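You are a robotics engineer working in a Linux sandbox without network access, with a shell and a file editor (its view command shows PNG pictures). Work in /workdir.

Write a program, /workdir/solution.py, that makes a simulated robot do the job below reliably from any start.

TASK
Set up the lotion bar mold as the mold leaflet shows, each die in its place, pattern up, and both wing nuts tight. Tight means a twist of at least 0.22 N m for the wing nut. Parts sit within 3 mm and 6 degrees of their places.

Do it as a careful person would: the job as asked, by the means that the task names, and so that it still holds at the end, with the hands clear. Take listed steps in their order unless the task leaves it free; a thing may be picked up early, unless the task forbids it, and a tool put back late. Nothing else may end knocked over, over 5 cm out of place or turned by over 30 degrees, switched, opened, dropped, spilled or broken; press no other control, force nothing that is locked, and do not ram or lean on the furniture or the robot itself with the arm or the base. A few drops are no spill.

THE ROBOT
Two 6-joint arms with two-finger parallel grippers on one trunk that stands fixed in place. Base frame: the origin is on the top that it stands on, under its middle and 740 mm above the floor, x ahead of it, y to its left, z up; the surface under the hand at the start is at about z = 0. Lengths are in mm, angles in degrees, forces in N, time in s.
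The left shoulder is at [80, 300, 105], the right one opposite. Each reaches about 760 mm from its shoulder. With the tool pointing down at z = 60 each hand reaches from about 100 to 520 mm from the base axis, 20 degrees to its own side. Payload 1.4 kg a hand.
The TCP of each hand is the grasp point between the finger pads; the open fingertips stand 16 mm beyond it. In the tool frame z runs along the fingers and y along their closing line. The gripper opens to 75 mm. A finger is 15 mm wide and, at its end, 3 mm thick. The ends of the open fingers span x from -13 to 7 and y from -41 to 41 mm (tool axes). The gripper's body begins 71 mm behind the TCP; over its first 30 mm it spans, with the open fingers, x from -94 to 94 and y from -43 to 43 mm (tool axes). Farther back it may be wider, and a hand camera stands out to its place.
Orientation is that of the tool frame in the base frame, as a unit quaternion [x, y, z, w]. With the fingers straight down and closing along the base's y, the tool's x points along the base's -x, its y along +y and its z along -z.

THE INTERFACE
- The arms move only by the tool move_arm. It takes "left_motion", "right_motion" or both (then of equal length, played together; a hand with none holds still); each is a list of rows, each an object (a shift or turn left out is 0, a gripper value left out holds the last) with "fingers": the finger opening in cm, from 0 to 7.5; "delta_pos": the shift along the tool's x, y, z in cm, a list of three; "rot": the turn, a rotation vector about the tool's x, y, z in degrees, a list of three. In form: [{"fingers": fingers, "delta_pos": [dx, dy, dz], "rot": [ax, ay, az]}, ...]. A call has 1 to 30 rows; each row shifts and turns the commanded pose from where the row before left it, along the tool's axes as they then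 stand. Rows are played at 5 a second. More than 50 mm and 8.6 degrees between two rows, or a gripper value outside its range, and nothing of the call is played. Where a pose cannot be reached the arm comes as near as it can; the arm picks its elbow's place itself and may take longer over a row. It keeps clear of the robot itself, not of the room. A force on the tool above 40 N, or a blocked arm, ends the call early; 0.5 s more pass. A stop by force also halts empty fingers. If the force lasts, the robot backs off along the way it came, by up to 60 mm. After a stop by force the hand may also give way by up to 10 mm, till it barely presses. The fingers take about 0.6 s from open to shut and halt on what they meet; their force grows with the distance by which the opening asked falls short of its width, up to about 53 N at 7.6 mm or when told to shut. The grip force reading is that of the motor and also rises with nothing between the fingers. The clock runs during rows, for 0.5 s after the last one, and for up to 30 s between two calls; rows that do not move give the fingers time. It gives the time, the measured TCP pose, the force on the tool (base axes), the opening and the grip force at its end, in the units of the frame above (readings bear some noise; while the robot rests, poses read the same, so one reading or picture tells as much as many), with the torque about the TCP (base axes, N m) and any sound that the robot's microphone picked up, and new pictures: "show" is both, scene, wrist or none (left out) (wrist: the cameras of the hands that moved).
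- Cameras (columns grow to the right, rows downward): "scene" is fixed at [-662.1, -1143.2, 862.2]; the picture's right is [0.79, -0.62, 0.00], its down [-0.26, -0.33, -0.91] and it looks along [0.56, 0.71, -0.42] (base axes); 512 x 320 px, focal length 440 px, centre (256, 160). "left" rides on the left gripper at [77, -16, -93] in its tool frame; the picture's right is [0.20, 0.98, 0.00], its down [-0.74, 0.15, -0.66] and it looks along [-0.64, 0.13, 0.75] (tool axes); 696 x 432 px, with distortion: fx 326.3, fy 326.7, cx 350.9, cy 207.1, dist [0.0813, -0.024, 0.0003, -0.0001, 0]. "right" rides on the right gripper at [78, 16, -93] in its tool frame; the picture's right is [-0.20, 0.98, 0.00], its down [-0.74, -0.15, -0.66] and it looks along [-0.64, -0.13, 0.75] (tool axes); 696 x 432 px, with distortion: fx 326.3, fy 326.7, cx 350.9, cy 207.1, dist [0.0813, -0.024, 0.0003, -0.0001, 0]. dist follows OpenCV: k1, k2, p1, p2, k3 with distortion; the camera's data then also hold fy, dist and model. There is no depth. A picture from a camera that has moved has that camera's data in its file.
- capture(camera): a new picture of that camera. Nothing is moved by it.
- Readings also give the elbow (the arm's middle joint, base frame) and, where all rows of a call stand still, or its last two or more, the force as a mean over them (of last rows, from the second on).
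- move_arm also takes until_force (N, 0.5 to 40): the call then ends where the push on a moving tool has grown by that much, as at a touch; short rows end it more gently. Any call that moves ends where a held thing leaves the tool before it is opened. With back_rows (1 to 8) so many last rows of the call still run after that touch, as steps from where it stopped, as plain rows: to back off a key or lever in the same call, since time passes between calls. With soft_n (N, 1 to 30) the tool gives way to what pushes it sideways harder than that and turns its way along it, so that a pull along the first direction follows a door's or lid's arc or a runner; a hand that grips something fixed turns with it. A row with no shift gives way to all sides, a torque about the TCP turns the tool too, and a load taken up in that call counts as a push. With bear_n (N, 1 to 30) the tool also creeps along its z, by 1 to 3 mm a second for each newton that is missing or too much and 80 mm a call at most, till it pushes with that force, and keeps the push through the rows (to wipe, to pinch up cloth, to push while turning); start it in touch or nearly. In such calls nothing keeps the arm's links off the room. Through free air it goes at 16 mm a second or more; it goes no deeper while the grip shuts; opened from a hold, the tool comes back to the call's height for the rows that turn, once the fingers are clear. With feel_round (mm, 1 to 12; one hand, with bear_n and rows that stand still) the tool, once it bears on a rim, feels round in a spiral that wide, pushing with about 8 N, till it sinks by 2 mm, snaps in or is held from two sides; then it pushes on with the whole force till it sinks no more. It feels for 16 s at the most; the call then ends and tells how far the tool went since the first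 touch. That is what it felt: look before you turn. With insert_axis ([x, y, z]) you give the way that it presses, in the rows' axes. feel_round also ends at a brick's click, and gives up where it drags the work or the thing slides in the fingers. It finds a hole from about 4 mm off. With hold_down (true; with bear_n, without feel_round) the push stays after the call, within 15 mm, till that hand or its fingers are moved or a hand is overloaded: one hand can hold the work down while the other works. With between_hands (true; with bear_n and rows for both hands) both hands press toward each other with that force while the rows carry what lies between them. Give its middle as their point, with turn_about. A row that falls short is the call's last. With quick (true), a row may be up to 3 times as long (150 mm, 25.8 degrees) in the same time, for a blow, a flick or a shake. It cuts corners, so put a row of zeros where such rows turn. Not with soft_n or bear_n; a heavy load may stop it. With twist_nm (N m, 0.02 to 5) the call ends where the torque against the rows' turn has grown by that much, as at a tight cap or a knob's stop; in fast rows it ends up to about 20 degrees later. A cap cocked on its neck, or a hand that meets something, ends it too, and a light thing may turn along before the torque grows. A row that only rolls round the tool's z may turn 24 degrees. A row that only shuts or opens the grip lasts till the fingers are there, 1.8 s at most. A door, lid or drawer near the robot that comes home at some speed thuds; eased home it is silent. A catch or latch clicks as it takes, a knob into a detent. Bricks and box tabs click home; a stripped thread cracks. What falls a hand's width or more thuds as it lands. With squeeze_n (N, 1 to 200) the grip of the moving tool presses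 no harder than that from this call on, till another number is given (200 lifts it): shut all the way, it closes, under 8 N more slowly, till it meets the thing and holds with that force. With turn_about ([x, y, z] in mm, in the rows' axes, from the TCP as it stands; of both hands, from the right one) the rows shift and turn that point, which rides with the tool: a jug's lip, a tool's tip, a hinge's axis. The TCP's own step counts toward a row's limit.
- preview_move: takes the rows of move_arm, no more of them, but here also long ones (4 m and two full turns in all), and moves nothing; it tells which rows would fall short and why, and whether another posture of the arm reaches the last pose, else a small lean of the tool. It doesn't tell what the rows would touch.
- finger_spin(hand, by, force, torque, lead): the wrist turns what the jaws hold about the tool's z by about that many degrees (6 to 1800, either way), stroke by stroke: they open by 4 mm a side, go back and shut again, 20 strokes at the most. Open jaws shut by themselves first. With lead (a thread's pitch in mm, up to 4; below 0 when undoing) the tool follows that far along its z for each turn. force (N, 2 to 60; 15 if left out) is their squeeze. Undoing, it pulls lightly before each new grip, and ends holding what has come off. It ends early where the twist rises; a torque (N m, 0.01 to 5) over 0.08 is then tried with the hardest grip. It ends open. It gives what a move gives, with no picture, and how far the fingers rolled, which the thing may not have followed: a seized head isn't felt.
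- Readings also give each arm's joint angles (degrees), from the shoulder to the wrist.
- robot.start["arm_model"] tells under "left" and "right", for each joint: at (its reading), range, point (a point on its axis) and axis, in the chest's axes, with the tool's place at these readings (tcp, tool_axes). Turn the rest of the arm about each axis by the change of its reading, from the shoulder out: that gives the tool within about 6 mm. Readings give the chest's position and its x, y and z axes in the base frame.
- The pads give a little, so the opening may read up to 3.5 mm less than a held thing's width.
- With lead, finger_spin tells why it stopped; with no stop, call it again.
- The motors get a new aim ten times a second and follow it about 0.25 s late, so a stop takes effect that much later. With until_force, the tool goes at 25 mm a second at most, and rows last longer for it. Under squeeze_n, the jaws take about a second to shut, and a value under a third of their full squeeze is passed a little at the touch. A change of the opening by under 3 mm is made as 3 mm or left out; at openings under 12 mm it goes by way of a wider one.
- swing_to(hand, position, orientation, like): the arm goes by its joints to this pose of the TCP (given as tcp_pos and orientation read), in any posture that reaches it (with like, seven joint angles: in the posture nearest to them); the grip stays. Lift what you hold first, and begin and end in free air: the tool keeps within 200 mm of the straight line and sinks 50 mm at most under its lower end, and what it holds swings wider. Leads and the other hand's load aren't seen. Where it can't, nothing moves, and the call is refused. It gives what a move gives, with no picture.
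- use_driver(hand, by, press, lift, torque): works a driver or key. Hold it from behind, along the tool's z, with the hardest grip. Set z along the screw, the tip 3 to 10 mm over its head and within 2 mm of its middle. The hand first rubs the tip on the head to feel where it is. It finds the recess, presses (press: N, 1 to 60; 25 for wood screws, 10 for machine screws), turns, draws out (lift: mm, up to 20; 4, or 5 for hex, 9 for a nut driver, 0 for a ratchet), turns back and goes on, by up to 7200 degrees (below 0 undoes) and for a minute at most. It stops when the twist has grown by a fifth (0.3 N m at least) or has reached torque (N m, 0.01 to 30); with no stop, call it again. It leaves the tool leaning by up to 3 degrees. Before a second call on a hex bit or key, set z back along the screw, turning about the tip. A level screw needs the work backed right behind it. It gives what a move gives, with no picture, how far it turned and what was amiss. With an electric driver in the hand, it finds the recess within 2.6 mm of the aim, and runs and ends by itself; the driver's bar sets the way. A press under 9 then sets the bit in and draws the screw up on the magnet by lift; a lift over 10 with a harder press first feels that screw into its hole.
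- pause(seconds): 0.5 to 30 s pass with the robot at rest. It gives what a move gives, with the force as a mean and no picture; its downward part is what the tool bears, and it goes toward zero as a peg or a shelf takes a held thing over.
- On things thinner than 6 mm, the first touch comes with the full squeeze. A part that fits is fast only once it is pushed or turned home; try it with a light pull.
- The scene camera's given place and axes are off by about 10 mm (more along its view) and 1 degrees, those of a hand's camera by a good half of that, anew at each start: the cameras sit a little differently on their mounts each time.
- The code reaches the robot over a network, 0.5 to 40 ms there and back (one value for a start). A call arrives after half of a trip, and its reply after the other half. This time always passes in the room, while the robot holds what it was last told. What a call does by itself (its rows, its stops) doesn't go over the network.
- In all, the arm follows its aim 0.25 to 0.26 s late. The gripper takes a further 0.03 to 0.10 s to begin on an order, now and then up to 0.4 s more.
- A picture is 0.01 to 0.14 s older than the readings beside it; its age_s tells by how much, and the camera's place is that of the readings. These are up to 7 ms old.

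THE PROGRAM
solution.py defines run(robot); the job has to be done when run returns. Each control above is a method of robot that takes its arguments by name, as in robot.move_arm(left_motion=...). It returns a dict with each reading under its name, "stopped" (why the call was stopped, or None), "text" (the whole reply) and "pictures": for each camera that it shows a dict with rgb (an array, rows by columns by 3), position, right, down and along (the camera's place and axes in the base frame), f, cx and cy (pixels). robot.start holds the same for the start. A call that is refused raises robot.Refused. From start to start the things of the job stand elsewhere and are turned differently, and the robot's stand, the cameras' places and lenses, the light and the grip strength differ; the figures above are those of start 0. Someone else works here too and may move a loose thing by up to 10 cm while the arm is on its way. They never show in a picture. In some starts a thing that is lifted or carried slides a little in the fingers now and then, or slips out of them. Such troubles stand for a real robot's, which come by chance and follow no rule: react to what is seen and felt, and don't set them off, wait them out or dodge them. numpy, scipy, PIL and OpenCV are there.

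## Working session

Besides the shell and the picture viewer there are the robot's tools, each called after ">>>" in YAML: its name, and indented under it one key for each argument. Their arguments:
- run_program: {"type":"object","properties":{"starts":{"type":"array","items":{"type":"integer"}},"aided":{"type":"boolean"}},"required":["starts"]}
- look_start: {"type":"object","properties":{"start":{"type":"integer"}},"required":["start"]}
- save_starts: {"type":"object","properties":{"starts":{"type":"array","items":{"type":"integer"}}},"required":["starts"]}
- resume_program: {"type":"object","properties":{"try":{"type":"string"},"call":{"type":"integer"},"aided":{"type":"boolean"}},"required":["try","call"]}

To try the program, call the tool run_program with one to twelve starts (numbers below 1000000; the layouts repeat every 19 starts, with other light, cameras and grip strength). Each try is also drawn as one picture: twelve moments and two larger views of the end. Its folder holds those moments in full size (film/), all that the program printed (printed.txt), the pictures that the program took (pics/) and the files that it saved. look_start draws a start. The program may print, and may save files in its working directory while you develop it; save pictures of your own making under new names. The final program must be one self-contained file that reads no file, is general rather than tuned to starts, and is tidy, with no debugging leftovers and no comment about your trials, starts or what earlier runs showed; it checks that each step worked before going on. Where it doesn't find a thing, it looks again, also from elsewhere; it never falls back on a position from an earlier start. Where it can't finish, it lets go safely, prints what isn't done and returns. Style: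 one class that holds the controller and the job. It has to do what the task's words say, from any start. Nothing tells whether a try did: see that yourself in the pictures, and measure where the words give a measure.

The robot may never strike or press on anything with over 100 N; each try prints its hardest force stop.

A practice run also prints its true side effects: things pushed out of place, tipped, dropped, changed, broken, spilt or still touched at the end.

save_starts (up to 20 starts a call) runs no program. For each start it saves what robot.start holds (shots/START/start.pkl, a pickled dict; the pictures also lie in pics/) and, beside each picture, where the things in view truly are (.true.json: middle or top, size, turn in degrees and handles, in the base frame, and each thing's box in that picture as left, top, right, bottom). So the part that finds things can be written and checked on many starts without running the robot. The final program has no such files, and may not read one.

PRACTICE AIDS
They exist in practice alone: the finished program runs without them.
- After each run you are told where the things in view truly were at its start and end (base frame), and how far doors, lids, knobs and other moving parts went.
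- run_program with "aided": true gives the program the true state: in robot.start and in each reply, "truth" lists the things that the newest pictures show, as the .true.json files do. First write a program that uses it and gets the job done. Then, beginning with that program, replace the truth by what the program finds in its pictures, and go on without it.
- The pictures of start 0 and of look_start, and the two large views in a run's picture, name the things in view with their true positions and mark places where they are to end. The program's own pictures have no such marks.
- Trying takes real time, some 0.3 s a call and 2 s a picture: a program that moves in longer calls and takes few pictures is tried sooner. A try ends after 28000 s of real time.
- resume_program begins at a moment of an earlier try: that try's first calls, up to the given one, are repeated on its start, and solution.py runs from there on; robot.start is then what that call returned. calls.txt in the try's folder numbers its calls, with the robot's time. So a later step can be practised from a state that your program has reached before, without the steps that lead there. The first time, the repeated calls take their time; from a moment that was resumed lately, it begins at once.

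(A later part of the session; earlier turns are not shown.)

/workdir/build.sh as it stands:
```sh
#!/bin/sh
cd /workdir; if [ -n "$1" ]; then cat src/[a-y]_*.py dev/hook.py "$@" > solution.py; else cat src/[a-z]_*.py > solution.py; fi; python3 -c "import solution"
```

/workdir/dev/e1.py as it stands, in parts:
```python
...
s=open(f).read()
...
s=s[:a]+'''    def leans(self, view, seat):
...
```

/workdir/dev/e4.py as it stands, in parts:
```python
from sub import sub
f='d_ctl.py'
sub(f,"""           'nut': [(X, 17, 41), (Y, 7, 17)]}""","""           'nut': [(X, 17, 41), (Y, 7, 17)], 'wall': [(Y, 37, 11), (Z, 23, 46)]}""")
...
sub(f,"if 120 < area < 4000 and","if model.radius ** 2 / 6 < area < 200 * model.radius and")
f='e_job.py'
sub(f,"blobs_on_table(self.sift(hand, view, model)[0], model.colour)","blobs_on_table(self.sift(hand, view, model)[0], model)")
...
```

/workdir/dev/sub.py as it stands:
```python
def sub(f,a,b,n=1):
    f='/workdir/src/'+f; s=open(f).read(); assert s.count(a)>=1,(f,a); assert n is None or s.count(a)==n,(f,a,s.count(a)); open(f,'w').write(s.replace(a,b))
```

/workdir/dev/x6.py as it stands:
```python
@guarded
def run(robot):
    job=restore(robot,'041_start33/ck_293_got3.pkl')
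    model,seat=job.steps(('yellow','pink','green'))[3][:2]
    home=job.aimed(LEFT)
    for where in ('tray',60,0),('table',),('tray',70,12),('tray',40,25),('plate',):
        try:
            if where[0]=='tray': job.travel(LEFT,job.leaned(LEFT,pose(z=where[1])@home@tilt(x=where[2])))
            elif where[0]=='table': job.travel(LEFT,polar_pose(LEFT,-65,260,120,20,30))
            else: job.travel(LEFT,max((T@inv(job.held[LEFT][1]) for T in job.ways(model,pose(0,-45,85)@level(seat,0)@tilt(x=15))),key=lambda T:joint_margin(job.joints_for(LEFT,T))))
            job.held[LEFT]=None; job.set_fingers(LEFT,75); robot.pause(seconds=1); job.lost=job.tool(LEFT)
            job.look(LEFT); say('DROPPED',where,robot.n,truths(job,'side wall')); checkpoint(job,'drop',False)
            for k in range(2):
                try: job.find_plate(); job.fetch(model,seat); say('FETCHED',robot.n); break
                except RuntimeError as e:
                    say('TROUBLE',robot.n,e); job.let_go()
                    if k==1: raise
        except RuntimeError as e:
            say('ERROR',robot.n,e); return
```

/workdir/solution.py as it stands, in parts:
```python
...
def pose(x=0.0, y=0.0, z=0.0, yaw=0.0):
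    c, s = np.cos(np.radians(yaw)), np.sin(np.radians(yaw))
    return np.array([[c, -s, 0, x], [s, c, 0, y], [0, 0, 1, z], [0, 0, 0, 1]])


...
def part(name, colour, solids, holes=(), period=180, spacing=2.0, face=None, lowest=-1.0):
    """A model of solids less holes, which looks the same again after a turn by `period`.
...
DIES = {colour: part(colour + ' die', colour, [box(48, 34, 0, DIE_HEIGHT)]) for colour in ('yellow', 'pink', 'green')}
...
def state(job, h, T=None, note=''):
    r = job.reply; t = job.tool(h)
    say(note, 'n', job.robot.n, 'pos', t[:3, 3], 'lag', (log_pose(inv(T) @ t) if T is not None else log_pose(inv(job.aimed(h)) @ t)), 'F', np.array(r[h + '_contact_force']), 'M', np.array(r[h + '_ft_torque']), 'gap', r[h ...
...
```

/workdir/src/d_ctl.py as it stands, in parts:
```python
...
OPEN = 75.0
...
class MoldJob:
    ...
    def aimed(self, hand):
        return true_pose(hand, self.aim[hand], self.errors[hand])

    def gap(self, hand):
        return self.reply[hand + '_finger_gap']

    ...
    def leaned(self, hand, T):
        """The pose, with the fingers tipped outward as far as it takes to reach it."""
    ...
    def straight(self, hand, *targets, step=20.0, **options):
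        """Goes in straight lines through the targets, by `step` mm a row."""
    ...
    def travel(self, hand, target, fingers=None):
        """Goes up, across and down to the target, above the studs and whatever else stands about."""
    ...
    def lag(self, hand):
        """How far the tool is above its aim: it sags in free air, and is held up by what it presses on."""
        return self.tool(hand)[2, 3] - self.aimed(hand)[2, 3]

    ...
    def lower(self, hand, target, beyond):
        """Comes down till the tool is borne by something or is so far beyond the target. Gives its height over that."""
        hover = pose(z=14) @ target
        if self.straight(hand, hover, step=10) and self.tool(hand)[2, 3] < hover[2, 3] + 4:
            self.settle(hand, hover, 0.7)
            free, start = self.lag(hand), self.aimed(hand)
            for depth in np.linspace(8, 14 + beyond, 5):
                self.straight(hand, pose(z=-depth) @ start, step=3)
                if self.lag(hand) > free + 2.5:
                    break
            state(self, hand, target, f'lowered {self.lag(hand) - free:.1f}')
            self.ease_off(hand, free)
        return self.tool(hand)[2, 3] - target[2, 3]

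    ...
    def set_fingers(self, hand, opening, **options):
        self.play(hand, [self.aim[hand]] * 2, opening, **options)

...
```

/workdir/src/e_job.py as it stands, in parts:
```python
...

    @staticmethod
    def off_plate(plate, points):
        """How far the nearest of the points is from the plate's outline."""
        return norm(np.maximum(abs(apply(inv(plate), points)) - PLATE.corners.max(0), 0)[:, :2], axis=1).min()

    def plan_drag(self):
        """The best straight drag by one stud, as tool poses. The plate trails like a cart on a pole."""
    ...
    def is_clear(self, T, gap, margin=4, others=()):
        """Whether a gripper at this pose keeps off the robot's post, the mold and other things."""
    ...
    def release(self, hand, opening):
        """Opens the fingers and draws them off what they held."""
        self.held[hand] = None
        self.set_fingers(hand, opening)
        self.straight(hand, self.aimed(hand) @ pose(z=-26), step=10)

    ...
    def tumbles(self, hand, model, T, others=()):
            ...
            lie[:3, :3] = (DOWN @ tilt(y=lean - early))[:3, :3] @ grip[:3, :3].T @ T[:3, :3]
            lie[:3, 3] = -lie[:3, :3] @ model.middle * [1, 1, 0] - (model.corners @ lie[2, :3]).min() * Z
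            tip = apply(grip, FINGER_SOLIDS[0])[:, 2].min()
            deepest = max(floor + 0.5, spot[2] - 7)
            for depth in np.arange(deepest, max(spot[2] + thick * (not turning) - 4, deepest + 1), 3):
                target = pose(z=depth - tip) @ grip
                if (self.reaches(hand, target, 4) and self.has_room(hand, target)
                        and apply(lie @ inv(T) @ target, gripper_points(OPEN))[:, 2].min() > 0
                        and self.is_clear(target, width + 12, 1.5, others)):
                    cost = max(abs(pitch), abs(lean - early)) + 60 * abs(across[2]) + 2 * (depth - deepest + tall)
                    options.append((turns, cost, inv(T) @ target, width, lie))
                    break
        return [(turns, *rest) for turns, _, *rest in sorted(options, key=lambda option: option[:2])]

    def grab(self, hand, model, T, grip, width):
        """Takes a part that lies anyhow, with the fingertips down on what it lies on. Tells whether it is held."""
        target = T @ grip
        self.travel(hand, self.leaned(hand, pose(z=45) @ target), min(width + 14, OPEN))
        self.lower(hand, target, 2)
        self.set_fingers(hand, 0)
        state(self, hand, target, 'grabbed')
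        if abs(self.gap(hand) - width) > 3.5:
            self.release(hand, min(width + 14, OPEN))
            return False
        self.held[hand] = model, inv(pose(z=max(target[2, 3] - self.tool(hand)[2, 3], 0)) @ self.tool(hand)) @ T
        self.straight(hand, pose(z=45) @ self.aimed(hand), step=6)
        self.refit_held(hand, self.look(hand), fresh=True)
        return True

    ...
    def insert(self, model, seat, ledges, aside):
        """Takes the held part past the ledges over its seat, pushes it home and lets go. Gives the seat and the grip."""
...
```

```bash
cd /workdir && cut -c1-260 runs/043_start33/dev.txt | grep -v "   plate\|   spot\|   held\|footprint" | head -90
```

```text
DROPPED ('tray', 60, 0) 300 [([208.0, 418.0, 16.0], -74.0, 104, [5.0, 27.0]), ([297.0, 444.0, 28.0], -73.0, 0, [5.0, 51.0])]
CHECKPOINT 300 drop t 377.4
   locate [np.float64(0.24), np.float64(0.69), np.float64(0.65), np.float64(0.87), np.float64(0.88)]
STRAY 310 left [219.06 422.61  12.93] [-0.01 -0.97  0.24] [([208.0, 418.0, 16.0], -74.0, 104, [5.0, 27.0])]
  tumble 1 [-0.    0.24 -0.97] [-0.01  0.   -1.  ] [ 0. -1. -0.] 46
lowered -0.1 n 319 pos [216.59 420.42  23.02] lag [-1.4  -0.85  1.88 -0.15 -0.14  0.01] F [1.5 0.5 3.7] M [-0.02  0.05  0.04] gap 59.7 0.1 
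grabbed n 321 pos [215.   420.58  22.43] lag [-0.79 -2.43  2.11  0.53 -0.18 -0.21] F [-0.4 -2.2  2.3] M [-0.08  0.22  0.11] gap 51.5 49.9 
   locate [np.float64(0.24), np.float64(0.69), np.float64(0.65), np.float64(0.84), np.float64(0.84)]
STRAY 332 left [218.42 426.44  11.16] [ 0.02 -0.92  0.38] [([207.0, 418.0, 16.0], -73.0, 104, [5.0, 26.0])]
  tumble 1 [ 0.    0.38 -0.92] [ 0.02  0.   -1.  ] [-0. -1.  0.] 46
HALT 340 left stopped in row 3 (left hand): the force on the tool passed its limit at 44 N (the readings are from after the stop); the commanded pose is now the measured one []
HALT 341 left stopped in row 4 (left hand): the force on the tool passed its limit at 52 N (the readings are from after the stop); the commanded pose is now the measured one []
HALT 342 left stopped in row 4 (left hand): the force on the tool passed its limit at 46 N (the readings are from after the stop); the commanded pose is now the measured one []
HALT 343 left stopped in row 4 (left hand): the force on the tool passed its limit at 45 N (the readings are from after the stop); the commanded pose is now the measured one []
HALT 344 left stopped in row 4 (left hand): the force on the tool passed its limit at 54 N (the readings are from after the stop); the commanded pose is now the measured one []
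lowered 0.6 n 344 pos [215.27 425.09  36.29] lag [ -0.37   5.95 -12.45  -0.66  -0.65  -1.06] F [-2.2 -4.9 14. ] M [-0.11  0.35  0.07] gap 59.3 0.1 stopped in row 4 (left hand): the force on the tool passed its limit at 54 N (the readings are from after the sto
grabbed n 346 pos [212.52 425.08  34.3 ] lag [  0.43   2.77 -11.61  -0.13  -0.24  -0.64] F [ 0.7 -1.2  0.5] M [0.   0.   0.05] gap 0.0 36.7 
   locate [np.float64(0.14), np.float64(0.96), np.float64(0.92), np.float64(0.66), np.float64(0.69)]
STRAY 357 left [249.66 434.07  15.64] [0.01 1.   0.01] [([239.0, 430.0, 19.0], -74.0, 90, [13.0, 24.0])]
  tumble 1 [-0.    0.01 -1.  ] [-0.01  0.   -1.  ] [-0.  1.  0.] 46
lowered -0.7 n 367 pos [250.51 434.44  26.69] lag [ 0.12  0.97  2.68 -0.27  0.06  0.31] F [0.5 0.2 1.1] M [-0.05  0.04  0.02] gap 59.5 0.0 
grabbed n 369 pos [250.72 434.12  26.79] lag [-0.25  1.09  2.57 -0.27  0.05  0.47] F [-0.2  0.3  1.1] M [ 0.06 -0.02  0.  ] gap 45.5 50.0 
  pass 0.87 [ 0.04  3.16 -3.22 -0.77  0.72 -0.89]
taken n 380 pos [181.15  -6.79 169.41] lag [-0.66 -0.63  0.27  0.45 -0.22  0.35] F [ 0.6 -0.1  0.3] M [ 0.19 -0.04 -0.05] gap 10.4 49.9 
lowered 3.3 n 395 pos [ 173.99 -108.19   42.44] lag [-0.26  0.01 -0.68  0.22  0.14 -0.37] F [ 0.   2.8 13.5] M [-0.33  0.13 -0.02] gap 10.4 50.1 
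at part n 411 pos [182.18   8.56  50.64] lag [ 0.26 -0.6   0.36 -0.15  0.23  0.13] F [ 0.3 -1.6  0.2] M [-0.01  0.02 -0.03] gap 35.5 0.2 
gripped n 412 pos [182.3    9.07  50.51] lag [ 0.77 -0.51  0.49 -0.17 -0.09  0.05] F [ 1.  -2.   0.6] M [0.03 0.02 0.01] gap 10.2 50.3 
FETCHED 415
DROPPED ('table',) 421 [([189.0, 23.0, 31.0], 144.0, 6, [0.0, 61.0]), ([297.0, 444.0, 28.0], -74.0, 0, [5.0, 51.0])]
CHECKPOINT 421 drop t 569.7
at part n 432 pos [163.57  56.54  46.41] lag [-0.3   0.09 -0.41 -0.12 -0.16 -0.19] F [ 2.4 -3.1  1.4] M [ 0.03  0.08 -0.04] gap 36.0 0.0 
gripped n 433 pos [163.37  56.65  46.79] lag [-0.07  0.08 -0.79  0.02 -0.09 -0.19] F [-0.6 -0.2 -0.2] M [0.02 0.03 0.01] gap 10.4 50.4 
FETCHED 436
DROPPED ('tray', 70, 12) 443 [([210.0, 421.0, 16.0], -74.0, 104, [5.0, 27.0]), ([297.0, 444.0, 28.0], -74.0, 0, [5.0, 51.0])]
CHECKPOINT 443 drop t 596.4
   locate [np.float64(0.43), np.float64(0.68), np.float64(0.68), np.float64(0.82), np.float64(0.82)]
STRAY 453 left [221.63 425.87  13.3 ] [0.   0.91 0.41] [([210.0, 421.0, 16.0], -74.0, 104, [5.0, 27.0])]
  tumble 1 [-0.    0.41 -0.91] [-0.  0. -1.] [-0.  1.  0.] 46
lowered 2.8 n 462 pos [223.07 427.68  32.25] lag [ 1.34  8.97 -4.53 -1.36  0.45  0.52] F [0.1 0.9 6. ] M [-0.12  0.14 -0.05] gap 59.6 0.1 
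grabbed n 464 pos [223.14 428.93  33.71] lag [ 2.52  9.93 -5.7  -1.61  0.51  0.6 ] F [ 1.  -0.3  1.7] M [ 0.1  -0.03 -0.01] gap 0.0 35.8 
   locate [np.float64(0.15), np.float64(0.94), np.float64(0.89), np.float64(0.59), np.float64(0.64)]
STRAY 475 left [264.5  439.15  11.9 ] [-0.01  0.98  0.21] [([254.0, 434.0, 15.0], -74.0, 77, [5.0, 26.0])]
TROUBLE 475 the wall lies where no hand can grip it
at part n 486 pos [322.77 404.14  50.67] lag [-0.36  0.05  0.33 -0.07 -0.12  0.17] F [2.6 1.4 0. ] M [ 0.04 -0.05 -0.01] gap 36.0 0.1 
gripped n 487 pos [322.68 403.73  51.2 ] lag [ 0.01  0.26 -0.2   0.02 -0.19  0.17] F [-1.8 -0.1  0.7] M [0.06 0.01 0.06] gap 10.3 49.8 
FETCHED 490
DROPPED ('tray', 40, 25) 496 [([256.0, 435.0, 15.0], -73.0, 78, [5.0, 25.0]), ([245.0, 427.0, 29.0], -76.0, 78, [18.0, 40.0])]
CHECKPOINT 496 drop t 683.6
   locate [np.float64(0.18), np.float64(0.59), np.float64(0.62), np.float64(0.68), np.float64(0.65)]
STRAY 507 left [255.48 437.11  30.25] [-0.1  -0.99  0.03] [([256.0, 435.0, 15.0], -73.0, 78, [5.0, 25.0]), ([245.0, 427.0, 29.0], -76.0, 78, [18.0, 40.0])]
  tumble 1 [ 0.    0.03 -1.  ] [-0.1 -0.  -1. ] [ 0. -1.  0.] 46
lowered -0.4 n 516 pos [255.54 437.95  40.45] lag [-0.8   0.02  2.39  0.11 -0.32  0.13] F [0.7 1.1 0.9] M [-0.04  0.02  0.  ] gap 60.0 0.2 
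grabbed n 518 pos [255.09 438.47  40.43] lag [-1.42  0.33  2.42  0.17 -0.24  0.13] F [2.1 1.1 0.9] M [-0.03  0.07  0.03] gap 46.1 50.3 
  pass 0.72 [  4.06  -5.53 -11.57 -10.75  -2.35   3.65]
taken n 529 pos [179.35  -4.72 161.6 ] lag [-0.06  0.62  0.12 -0.47 -0.02 -0.54] F [0.8 0.8 0.6] M [-0.39 -0.14  0.2 ] gap 10.6 49.9 
lowered 3.5 n 546 pos [ 175.54 -111.47   36.01] lag [ 1.49 -1.21  5.34  0.04  0.17 -0.01] F [1.6 1.6 8.4] M [-0.23  0.07  0.03] gap 10.4 49.6 
at part n 561 pos [184.99   1.48  51.19] lag [-0.3   0.47 -0.19 -0.02 -0.08  0.19] F [-0.1 -1.5  0.3] M [-0.02 -0.02 -0.04] gap 36.0 0.1 
gripped n 562 pos [184.98   1.48  51.06] lag [-0.3   0.46 -0.06 -0.01  0.08  0.19] F [ 0.3 -0.2 -0.2] M [ 0.05 -0.02  0.04] gap 10.3 50.3 
FETCHED 565
DROPPED ('plate',) 571 [([256.0, 435.0, 15.0], -73.0, 78, [5.0, 25.0]), ([215.0, 212.0, 11.0], 46.0, 95, [0.0, 23.0])]
CHECKPOINT 571 drop t 793.5
   locate [np.float64(0.46), np.float64(0.71), np.float64(0.91), np.float64(0.62), np.float64(0.87)]
STRAY 581 left [227.38 217.24   7.42] [ 0.05 -1.    0.06] [([256.0, 435.0, 15.0], -73.0, 78, [5.0, 25.0]), ([215.0, 212.0, 11.0], 46.0, 95, [0.0, 23.0])]
  tumble 1 [ 0.    0.06 -1.  ] [ 0.05 -0.   -1.  ] [-0. -1. -0.] 46
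lowered 0.8 n 593 pos [226.85 217.63  18.73] lag [ 0.08  1.26  1.34 -0.14  0.1   0.18] F [0.  0.9 1. ] M [0. 0. 0.] gap 60.0 0.1 
grabbed n 595 pos [226.15 217.08  18.82] lag [ 0.97  1.39  1.26 -0.23  0.07  0.07] F [0.1 0.2 0.2] M [-0.02  0.01  0.  ] gap 45.6 50.1 
  pass 0.77 [ 1.14 -7.51 -0.34 -0.41 -0.01 -1.4 ]
taken n 606 pos [180.22  -7.28 172.55] lag [ 0.28 -0.32 -0.61 -0.02  0.15  0.01] F [ 0.7 -1.9 -0.3] M [ 0.21 -0.01 -0.05] gap 10.4 50.1 
lowered 5.6 n 621 pos [ 174.94 -107.53   46.76] lag [-0.17 -0.98 -4.27  0.38 -0.16 -0.13] F [ 1.6  4.  20. ] M [-0.4   0.15 -0.02] gap 10.4 49.6 
at part n 637 pos [185.06   9.54  52.06] lag [-0.66 -0.45 -1.06 -0.19 -0.07 -0.16] F [ 0.3 -0.5  0.1] M [0.04 0.03 0.01] gap 35.6 0.0 
gripped n 638 pos [184.87  10.24  51.63] lag [ 0.03 -0.68 -0.63 -0.11  0.01 -0.16] F [-0.3  1.3 -0.3] M [ 0.06  0.   -0.03] gap 10.2 49.6 
FETCHED 641
```

```bash
cd /workdir && sed -n 150,373p src/c_fit.py
```

```text
        member = ramp(red - blue, 0.8, 1.7) * ramp(blue, -0.1, -0.4) * ramp(red, 0.2, 0.4)
    return view.members.setdefault(colour, member.astype(np.float32))


def without(view, things, margin=4):
    """The view with some things, given as (model, pose), struck from its usable pixels."""
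    covered = np.zeros(view.clear.shape, np.uint8)
    for model, T in things:
        for solid in model.solids:
            corners = apply(inv(view.camera) @ T, solid.corners)
            if corners[:, 2].max() > 1:
                paint(covered, project(view, corners))
    covered = cv2.dilate(covered, np.ones((2 * margin + 1, 2 * margin + 1)))
    return altered(view, clear=view.clear * (1 - covered))


def fit(view, model, guess, spread, reaches, start=None, colourless=0.0, axes=np.eye(4), around=()):
    """Moves a model from a guessed pose onto its edges in the view.

    The guess is trusted within `spread` along and about `axes`, a pose in the model's frame. Edges where its colour
    does not end count by `colourless`. Things `around` it, as (model, pose), may hide it. `quality` is the share
    of edge points that match, and `across` is that share for the edges that run along the y of the axes.
    """
    member = membership(view, model.colour)
    scaled = adjoint(inv(axes)) / np.array(spread, float)[:, None]
    stiffness = scaled.T @ scaled
    T = guess if start is None else start
    for reach in reaches:
        seen = inv(view.camera) @ T
        points, directions, crease = outline(model, inv(seen)[:3, 3], reach <= 4)
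        pixels, normals, J = image_motion(view, seen, points, directions)
        usable = (sample(view.clear, pixels) > 0.99) & (apply(seen, points)[:, 2] > 10) if len(points) else []
        for other, place in around if len(points) else ():
            usable &= ~covers(other, (inv(place) @ view.camera)[:3, 3], apply(inv(place) @ T, points), 1.01)
        if np.sum(usable) < 6:
            return SimpleNamespace(pose=guess, quality=0.0, across=0.0, hits=0, usable=0, seen=0.0, information=np.zeros((6, 6)))
        J = J[usable]
        offset, strength = find_edges(view, pixels[usable], normals[usable], reach, member, np.where(crease[usable], 0.7, colourless))
        pull = stiffness @ log_pose(inv(guess) @ T)
        step, slack = np.zeros(6), 0.2 * norm(J[:, :3], axis=1)  # the pixels that 0.2 mm make
        for scale in (0.5, 0.25, 0.15):
            weight = strength / (1 + ((offset - J @ step) / (slack + scale * reach)) ** 2)
            information = J.T * weight @ J
            step = np.linalg.solve(information + stiffness, J.T @ (weight * offset) - pull)
        T = T @ exp_pose(step)
    miss = offset - J @ step
    matched = (strength > 0) & (abs(miss) < 0.7 + slack)
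    across = matched[abs(directions[0][usable] @ axes[:3, 1]) > 0.9]
    return SimpleNamespace(pose=T, quality=matched.mean(), across=across.mean() if len(across) > 3 else 1.0, hits=matched.sum(), usable=len(matched), seen=np.mean(usable),
                           information=information, dbg=(pixels[usable] + normals[usable] * offset[:, None] * (strength > 0)[:, None], strength, miss), dbg2=(points[usable], directions[0][usable], J))


def from_above(view, image, low, high, z, grain):
    """An image of the view laid out on the plane at height z; rows go with y and columns with x."""
    x, y = (np.arange(a, b, grain) for a, b in zip(low, high))
    plane = np.dstack([*np.meshgrid(x, y), np.full((len(y), len(x)), z)])
    return sample(image, project(view, apply(inv(view.camera), plane)))


def stencil(model, T, eye, z, grain, half):
    """The model's silhouette as it falls on the plane at height z, about the model's own place."""
    image = np.zeros((2 * half + 1, 2 * half + 1), np.float32)
    for solids, value in ((model.solids, 1), (model.holes if model.height < 10 else (), 0)):
        for solid in solids:
            rays = apply(T, solid.corners if value else solid.corners * [1, 1, 0.5]) - eye
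            spots = eye[:2] + rays[:, :2] * (z - eye[2]) / rays[:, 2:]
            paint(image, (spots - T[:2, 3]) / grain + half, value)
    return image


def detect(view, model, z, low, high, most=1):
    """Rough poses (score, pose) of a model that stands at height z between the corners low and high."""
    model = PLATE_OUTLINE if model is PLATE else model
    grain = 1.0 if model.radius < 40 else 2.5
    half = int((model.radius + 0.8 * model.height + 10) / grain)
    plane, eye = z + model.height / 2, view.camera[:3, 3]
    low, high = np.array(low) - half * grain, np.array(high) + half * grain
    evidence = from_above(view, (2 * membership(view, model.colour) - 1) * view.clear, low, high, plane, grain)
    size = int(model.radius / grain) | 1
    found, untried = [], np.ones(evidence[half:-half, half:-half].shape, np.uint8)
    for _ in range(most):
        near, around = (cv2.blur(np.maximum(evidence, 0), (k * size, k * size))[half:-half, half:-half] for k in (1, 3))
        density = (near - around) * untried
        if density.max() < 0.04:
            break
        spot = np.array(np.unravel_index(density.argmax(), density.shape))
        cv2.circle(untried, spot[::-1].tolist(), size, 0, -1)
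        step = np.clip(500 / model.radius, 4, 15)
        yaws, window = np.arange(0, 180, step), int(model.radius / grain)
        for _ in range(2):
            a = np.maximum(spot - window, 0)
            area = evidence[a[0]:spot[0] + window + 2 * half + 1, a[1]:spot[1] + window + 2 * half + 1]
            place, results = low + (spot[::-1] + half) * grain, []
            for yaw in yaws:
                inside = stencil(model, pose(*place, z, yaw), eye, plane, grain, half)
                ring = cv2.dilate(inside, np.ones((7, 7))) - inside
                pattern = inside / inside.sum() - ring / ring.sum()
                _, score, _, at = cv2.minMaxLoc(cv2.matchTemplate(area, pattern, cv2.TM_CCORR))
                results.append((score / 2, yaw, a + at[::-1], inside))
            score, yaw, spot, inside = max(results, key=lambda result: result[0])
            yaws, window = yaw + np.linspace(-step, step, 7), 8
        found.append((score, pose(*(low + (spot[::-1] + half) * grain), z, yaw)))
        taken = evidence[spot[0]:spot[0] + 2 * half + 1, spot[1]:spot[1] + 2 * half + 1]
        taken[(cv2.dilate(inside, np.ones((7, 7))) > 0) & (taken > 0)] = 0
    return found


def settle_fit(view, model, guess, spread):
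    """Fits a model from a rough guess; of a plate or wall it also tells which way round it is."""
    near = np.clip(14 * view.focal[0] / norm(guess[:3, 3] - view.camera[:3, 3]), 8, 24)
    rough = fit(view, PLATE_OUTLINE if model is PLATE else model, guess, spread, [near, near * 0.7, near * 0.4, 4])
    ways = [pose()] if model.period == 180 else [pose(), pose(yaw=180)]
    fits = [fit(view, model, guess @ way, spread, [4, 3, 2], start=rough.pose @ way) for way in ways]
    return max(fits, key=lambda result: slot_contrast(view, result.pose) if model is WALL else result.quality)


def slot_contrast(view, T):
    """How much darker a wall's top is at its slots than beside them."""
    spots = np.array([[[x + dx, 3, WALL.height] for dx in (0, -6.5 * np.sign(x))] for x in SLOT_X])
    pixels = project(view, apply(inv(view.camera) @ T, spots))
    shade = sample(view.colours[..., 2], pixels)
    return ((shade[:, 1] - shade[:, 0]).clip(-0.5, 0.5) * (sample(view.clear, pixels).min(1) > 0.99)).sum()


def shows_pocket(view, T):
    """Whether the upper face of a die at T is its underside, which is plain but for a pocket."""
    x, y = np.meshgrid(np.arange(-20, 20.1, 0.5), np.arange(-13.5, 13.6, 0.5))
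    pixels = project(view, apply(inv(view.camera) @ T @ pose(z=DIE_HEIGHT), np.dstack([x, y, 0 * x])))
    edges = np.hypot(*np.gradient(sample(view.colours[..., 2], pixels))) * (sample(view.clear, pixels) > 0.99)
    outside = np.maximum(abs(x) - 10.5, abs(y) - 6.5)
    rim, around = np.percentile(cv2.dilate(edges, np.ones((7, 7)))[outside == 0], 25), np.percentile(edges[outside > 3], 95)
    say('   pocket', [0, rim / (around + 0.005)])
    return rim > 2 * (around + 0.005)


def blobs_on_table(view, model):
    """The places of the patches that have the colour of a model and about its size."""
    mask = cv2.morphologyEx((membership(view, model.colour) * view.clear > 0.7).astype(np.uint8), cv2.MORPH_CLOSE, np.ones((5, 5)))
    stats, centres = cv2.connectedComponentsWithStats(mask)[2:]
    rays = np.c_[(centres - view.centre) / view.focal, np.ones(len(centres))] @ view.camera[:3, :3].T
    depths = (TRAY_TOP - view.camera[2, 3]) / np.minimum(rays[:, 2], -0.01)
    places, areas = view.camera[:2, 3] + depths[:, None] * rays[:, :2], stats[:, 4] * depths ** 2 / view.focal.prod()
    return [pose(*place) for place, area in zip(places[1:], areas[1:])
            if model.radius ** 2 / 6 < area < 200 * model.radius and (place > WORKSPACE[0]).all() and (place < WORKSPACE[1]).all()]


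def breed(views, model, place, turns, tumbling):
    """Breeds random poses near a place till one fills the patches of the model's colour in all views."""
    random, count = np.random.default_rng(0), len(turns)
    points = 0.96 * (model.points[random.permutation(len(model.points))[:64]] - model.middle)
    images = [cv2.GaussianBlur(membership(view, model.colour) * view.clear + 0.55 * (1 - view.clear), (0, 0), 1) for view in views]
    middles = place[:3, 3] + random.uniform([-30, -30, 0], [30, 30, 60], (count, 3))
    for spread in np.geomspace(12, 0.4, 16):
        bodies = middles[:, None] + points @ turns.as_matrix().transpose(0, 2, 1)
        score = ramp(bodies[..., 2].min(1), -10, -5)
        for view, image in zip(views, images):
            pixels = project(view, apply(inv(view.camera), bodies))
            spots = pixels - pixels.mean(1, keepdims=True)
            score = score * sample(image, pixels).mean(1) ** 3 * abs(np.linalg.det(spots.transpose(0, 2, 1) @ spots)) ** 0.5
        parents = np.repeat(np.argsort(-score)[:count // 20], 20)
        noise = random.normal(size=(count, 6)) * random.random((count, 1)) * spread * [1, 1, 1, 3 * tumbling, 3 * tumbling, 3]
        noise[0] = 0
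        turns, middles = Rotation.from_rotvec(noise[:, 3:], degrees=True) * turns[parents], middles[parents] + noise[:, :3]
    return exp_pose([*middles[0], *turns[0].as_rotvec(degrees=True)]) @ pose(*-model.middle)


def locate(views, model, place, ups):
    """The pose of a small part near a place, or None. It lies with one of `ups` upward, or else leans anyhow."""
    spins = Rotation.from_euler('z', np.linspace(0, 360, 2000)[:, None], degrees=True)
    families = [(spins * Rotation.align_vectors([[0, 0, 1]], [up])[0], 0) for up in ups]
    results = []
    for turns, tumbling in families + [(Rotation.random(4000, seed), 1) for seed in (0, 1)]:
        T, give = breed(views, model, place, turns, tumbling), 4 if tumbling else 1
        for reaches in [6, 4], [4, 3], [3, 2]:
            fits = [fit(view, altered(model, lowest=-1), T, [1.5, 1.5, 1.5, give, give, give], reaches, colourless=0.3) for view in views]
            total = sum(fitted.information for fitted in fits) + 0.05 * np.eye(6)
            T = T @ exp_pose(np.linalg.solve(total, sum(fitted.information @ log_pose(inv(T) @ fitted.pose) for fitted in fits)))
        results.append((sum(fitted.hits for fitted in fits) / max(60, sum(fitted.usable for fitted in fits)) - 0.05 * tumbling, T))
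    say('   locate', [round(result[0], 2) for result in results])
    quality, T = max(results, key=lambda result: result[0])
    return T if quality > 0.55 else None


def top_up(T):
    """The pose of a wall, which is the same upside down, told from its lower edge."""
    return T if T[2, 2] > 0 else T @ pose(z=WALL.height) @ tilt(y=180)


def pattern_up(views, T):
    """The pose of a die whose box is at T, told from the one of its two faces that shows best."""
    def facing(view, way):
        eye = (inv(way) @ view.camera)[:3, 3] - [0, 0, DIE_HEIGHT]
        return eye[2] / norm(eye)

    over = pose(z=DIE_HEIGHT) @ tilt(x=180)
    view, T = max(product(views, (T, T @ over)), key=lambda pair: facing(*pair))
    return T @ over if any([shows_pocket(other, T) for other in views if facing(other, T) > 0.8 * facing(view, T)]) else T


def read_die_order(view):
    """The dies' colours from left to right in the leaflet's drawing from above, or None if that is not in view."""
    def blobs(colour):
        mask = (membership(view, colour) * view.clear > 0.4).astype(np.uint8)
        stats, centres = cv2.connectedComponentsWithStats(cv2.morphologyEx(mask, cv2.MORPH_CLOSE, np.ones((3, 3))))[2:]
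        rays = np.c_[(centres - view.centre) / view.focal, np.ones(len(centres))] @ view.camera[:3, :3].T
        beyond = (rays[:, 0] > 0) & (view.camera[2, 3] + rays[:, 2] / rays[:, 0] * (WORKSPACE[1][0] - view.camera[0, 3]) > 30)
        return [SimpleNamespace(colour=colour, pixel=centre, size=area ** 0.5, leftward=ray[1] / ray[0])
                for centre, area, ray, far in zip(centres[1:], stats[1:, 4], rays[1:], beyond[1:]) if far and area > 15]

    orders = set()
    for trio in product(*map(blobs, DIES)):
        left, middle, right = sorted(trio, key=lambda blob: -blob.leftward)
        pitch = (right.pixel - left.pixel) / 2
        if (norm(left.pixel + pitch - middle.pixel) > 0.2 * norm(pitch)
                or not all(0.58 < blob.size / norm(pitch) < 1 for blob in trio)):
            continue
        # The black clamp frame is drawn along both sides of the row.
        across = np.outer(np.linspace(-0.55, 0.55, 23), pitch[::-1] * [-1, 1])
        shade = sample(view.colours[..., 2], np.array([blob.pixel + across for blob in trio]))
        paper = np.percentile(sample(view.colours[..., 2], middle.pixel + 4 * across), 90)
        say('   trio', left.colour, middle.colour, right.colour, norm(pitch), [blob.size / norm(pitch) for blob in trio], paper - shade[:, :8].min(1), paper - shade[:, -8:].min(1))
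        if max(shade[:, :8].min(1).max(), shade[:, -8:].min(1).max()) < paper - 2.1:
            orders.add((left.colour, middle.colour, right.colour))
    return orders.pop() if len(orders) == 1 else None
```

```bash
cd /workdir/dev && python3 - <<'E'
from sub import sub
sub('d_ctl.py','''            for depth in np.linspace(8, 14 + beyond, 5):
                self.straight(hand, pose(z=-depth) @ start, step=3)
                if self.lag(hand) > free + 2.5:
                    break''','''            for depth in np.linspace(4, 14 + beyond, 6):
                if not self.straight(hand, pose(z=-depth) @ start, step=3) or self.lag(hand) > free + 2.5:
                    break''')
sub('e_job.py','''        target = T @ grip
        self.travel(hand, self.leaned(hand, pose(z=45) @ target), min(width + 14, OPEN))
        self.lower(hand, target, 2)
        self.set_fingers(hand, 0)
        state(self, hand, target, 'grabbed')
        if abs(self.gap(hand) - width) > 3.5:
            self.release(hand, min(width + 14, OPEN))
            return False
''','''        target, opening = T @ grip, self.opening_for(model, width)
        self.travel(hand, self.leaned(hand, pose(z=45) @ target), opening)
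        self.lower(hand, target, 2)
        self.set_fingers(hand, 0)
        if self.gap(hand) > width + 3.5:  # a finger may have caught the rim of a tray
            self.set_fingers(hand, opening)
            self.straight(hand, pose(z=7) @ self.aimed(hand))
            self.set_fingers(hand, 0)
        state(self, hand, target, 'grabbed')
        if abs(self.gap(hand) - width) > 3.5:
            self.release(hand, opening)
            return False
''')
sub('e_job.py','''self.is_clear(target, width + 12, 1.5, others)''','''self.is_clear(target, self.opening_for(model, width) - 2, 1.5, others)''')
sub('e_job.py','''    def grab(self, hand''','''    @staticmethod
    def opening_for(model, width):
        """How far the fingers open around a fallen part. The larger it is, the less surely its pose is known."""
        return min(width + 10 + model.radius / 7, OPEN)

    def grab(self, hand''')
E
cd /workdir && python3 -c "
import sys; sys.path.insert(0,'.')
import solution as s
print([(m.name,m.radius) for m in (s.WALL,s.NUT,s.DIVIDER,s.FRAME,*s.DIES.values())])"; ./build.sh dev/x6.py
```

```text
[('wall', np.float64(93.31223124542677)), ('wing nut', np.float64(20.58330634276233)), ('divider', np.float64(21.60237255488387)), ('frame', np.float64(128.3199127181748)), ('yellow die', np.float64(29.410882339705484)), ('pink die', np.float64(29.410882339705484)), ('green die', np.float64(29.410882339705484))]
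```

>>> resume_program:
  try: "041_start33"
  call: 293
  aided: true

```text
start 33: the program ran to its end; ended at 1540 s after 665 calls; force stops 0; side effects: none; picture: runs/044_start33/film.png
truly, at the start (base frame, mm): mold plate middle [319.0, 139.0, 43.0], turned -145.0 degrees; honeycomb die middle [279.0, -142.0, 12.0], turned -91.0 degrees; flower die middle [278.0, -230.0, 12.0], turned -91.0 degrees; leaf die middle [280.0, -54.0, 12.0], turned -91.0 degrees; grooved side wall middle [230.0, 424.0, 28.0], turned -73.0 degrees; grooved side wall middle [297.0, 444.0, 28.0], turned -73.0 degrees; divider middle [439.0, -110.0, 25.0], turned -91.0 degrees; divider middle [439.0, -176.0, 25.0], turned -91.0 degrees; divider middle [438.0, -242.0, 25.0], turned -91.0 degrees; clamp frame middle [383.0, 469.0, 19.0], turned -73.0 degrees; wing nut middle [354.0, -92.0, 16.0], turned -91.0 degrees; wing nut middle [353.0, -192.0, 16.0], turned -91.0 degrees; mold die tray middle [359.0, -142.0, 7.0], turned -91.0 degrees; mold wall tray middle [311.0, 448.0, 8.0], turned -73.0 degrees; mold leaflet middle [605.0, 450.0, 133.0], turned -89.0 degrees; stick leaflet middle [637.0, -70.0, 133.0], turned -90.0 degrees
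truly, at the end (base frame, mm): mold plate middle [291.0, 157.0, 43.0], turned -127.0 degrees; honeycomb die middle [325.0, 203.0, 24.0], turned 52.0 degrees; flower die middle [290.0, 157.0, 24.0], turned 52.0 degrees; leaf die middle [256.0, 113.0, 24.0], turned 52.0 degrees; grooved side wall middle [254.0, 434.0, 16.0], turned -73.0 degrees; grooved side wall middle [197.0, 417.0, 15.0], turned 107.0 degrees; divider middle [440.0, -44.0, 25.0], turned -91.0 degrees; divider middle [439.0, -110.0, 25.0], turned -91.0 degrees; divider middle [439.0, -176.0, 25.0], turned -91.0 degrees; divider middle [438.0, -242.0, 25.0], turned -91.0 degrees; clamp frame middle [390.0, 472.0, 19.0], turned -73.0 degrees; wing nut middle [354.0, -92.0, 16.0], turned -91.0 degrees; wing nut middle [353.0, -192.0, 16.0], turned -91.0 degrees; mold wall tray middle [319.0, 451.0, 8.0], turned -73.0 degrees; mold die tray middle [359.0, -142.0, 7.0], turned -91.0 degrees; mold leaflet middle [605.0, 450.0, 133.0], turned -89.0 degrees
```

```bash
cd /workdir && cut -c1-240 runs/044_start33/dev.txt | grep -v "   plate\|   spot\|   held\|footprint\|locate\|CHECKPOINT\|at part\|gripped" | head -70
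```

```text
DROPPED ('tray', 60, 0) 300 [([209.0, 419.0, 16.0], -73.0, 104, [5.0, 27.0]), ([297.0, 444.0, 28.0], -73.0, 0, [5.0, 51.0])]
STRAY 310 left [221.31 422.78  13.51] [0.01 0.92 0.4 ] [([209.0, 419.0, 16.0], -73.0, 104, [5.0, 27.0])]
  tumble 1 [-0.    0.4  -0.92] [-0.01  0.   -1.  ] [0. 1. 0.] 46
lowered 2.5 n 321 pos [214.75 418.56  25.15] lag [-2.09 -2.69 -1.63  0.78  0.03 -0.13] F [-7.  -7.4 30.7] M [-0.41  0.72  0.02] gap 69.4 0.1 
grabbed n 326 pos [213.38 418.75  27.59] lag [-1.5  -2.87 -4.37  1.39 -0.16  0.11] F [-1.5  0.4  1.5] M [-0.15  0.32 -0.05] gap 51.9 50.2 
STRAY 337 left [219.57 424.25  12.32] [ 0.02 -0.92  0.38] [([208.0, 418.0, 16.0], -73.0, 104, [5.0, 26.0])]
  tumble 1 [-0.    0.38 -0.92] [ 0.02 -0.   -1.  ] [ 0. -1. -0.] 46
lowered 3.3 n 346 pos [215.03 422.91  26.82] lag [ 0.06  0.74 -3.13  0.44  0.08  0.08] F [-5.7 -4.2 21.4] M [-0.38  0.55 -0.04] gap 68.8 0.0 
grabbed n 351 pos [212.56 423.87  32.19] lag [ 1.7   0.89 -8.88  1.03  0.28 -0.01] F [-2.  -1.  -0.3] M [-0.05  0.05  0.01] gap 0.0 38.3 
STRAY 362 left [233.08 427.19  14.65] [-0.   -0.92  0.4 ] [([222.0, 423.0, 17.0], -73.0, 108, [5.0, 29.0])]
  tumble 1 [ 0.    0.4  -0.92] [-0.  0. -1.] [ 0. -1. -0.] 46
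lowered 3.8 n 371 pos [228.3  425.98  37.21] lag [  0.24   4.07 -10.6   -0.01  -0.12   0.01] F [-3.2 -4.4 25.3] M [-0.3   0.66  0.05] gap 68.4 0.1 
grabbed n 373 pos [226.26 423.8   34.87] lag [-1.25  0.76 -9.5   0.76 -0.42 -0.1 ] F [-0.4  0.   0.9] M [ 0.06 -0.02 -0.02] gap 0.0 39.0 
STRAY 384 left [267.18 439.    12.41] [-0.01  0.97  0.24] [([256.0, 434.0, 16.0], -73.0, 75, [5.0, 27.0])]
TROUBLE 384 the wall lies where no hand can grip it
FETCHED 401
DROPPED ('table',) 407 [([256.0, 434.0, 16.0], -73.0, 75, [5.0, 27.0]), ([186.0, 20.0, 13.0], 147.0, 90, [0.0, 26.0])]
STRAY 417 left [199.79  26.59  11.98] [ 0.09 -1.    0.02] [([256.0, 434.0, 16.0], -73.0, 75, [5.0, 27.0]), ([186.0, 20.0, 13.0], 147.0, 90, [0.0, 26.0])]
  tumble 1 [ 0.    0.02 -1.  ] [ 0.09  0.   -1.  ] [-0. -1.  0.] 46
lowered 0.2 n 427 pos [199.6   25.28  22.67] lag [-0.55 -1.    1.89  0.62 -0.25 -0.13] F [ 0.1 -1.6  1.9] M [ 0.14 -0.09 -0.03] gap 68.8 0.0 
grabbed n 429 pos [199.9   26.37  21.93] lag [-0.21  0.06  2.65  0.07 -0.08  0.12] F [-1.   0.9 -0.1] M [-0.06  0.02 -0.01] gap 45.6 49.9 
  pass 0.92 [-1.71 -5.51 -3.06  0.62 -0.38 -1.86]
taken n 441 pos [185.69  -8.66 171.64] lag [-0.59 -0.57 -0.53  0.2  -0.06  0.25] F [-1.  -0.2 -0.1] M [-0.13 -0.01  0.08] gap 10.4 49.9 
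lowered 4.6 n 458 pos [ 174.37 -110.98   42.11] lag [ 2.96 -0.32 -0.01  0.3   0.04  0.45] F [-1.8  3.3 21.9] M [-0.52  0.09 -0.05] gap 10.4 50.5 
FETCHED 476
DROPPED ('tray', 70, 12) 483 [([254.0, 434.0, 16.0], -73.0, 74, [5.0, 28.0]), ([197.0, 417.0, 15.0], 107.0, 77, [5.0, 26.0])]
STRAY 493 left [261.13 393.96  57.11] [0.02 0.03 1.  ] [([254.0, 434.0, 16.0], -73.0, 74, [5.0, 28.0]), ([197.0, 417.0, 15.0], 107.0, 77, [5.0, 26.0])]
  tumble 0 [ 0.    0.03 -1.  ] [ 0.02  0.   -1.  ] [-0.  0.  1.] 11
lowered 0.3 n 503 pos [261.46 394.84  79.03] lag [-0.97  0.15  1.67 -0.13 -0.23  0.15] F [1.4 1.1 0.8] M [-0.08  0.    0.02] gap 34.5 0.1 
grabbed n 505 pos [261.23 395.46  78.92] lag [-1.62  0.18  1.78 -0.14 -0.23  0.05] F [-0.9 -0.9 -1.2] M [ 0.   -0.03  0.  ] gap 0.0 38.7 
TROUBLE 731 the wall cannot be picked up
TROUBLE 957 the wall cannot be picked up
ERROR 958 the wall cannot be picked up
```

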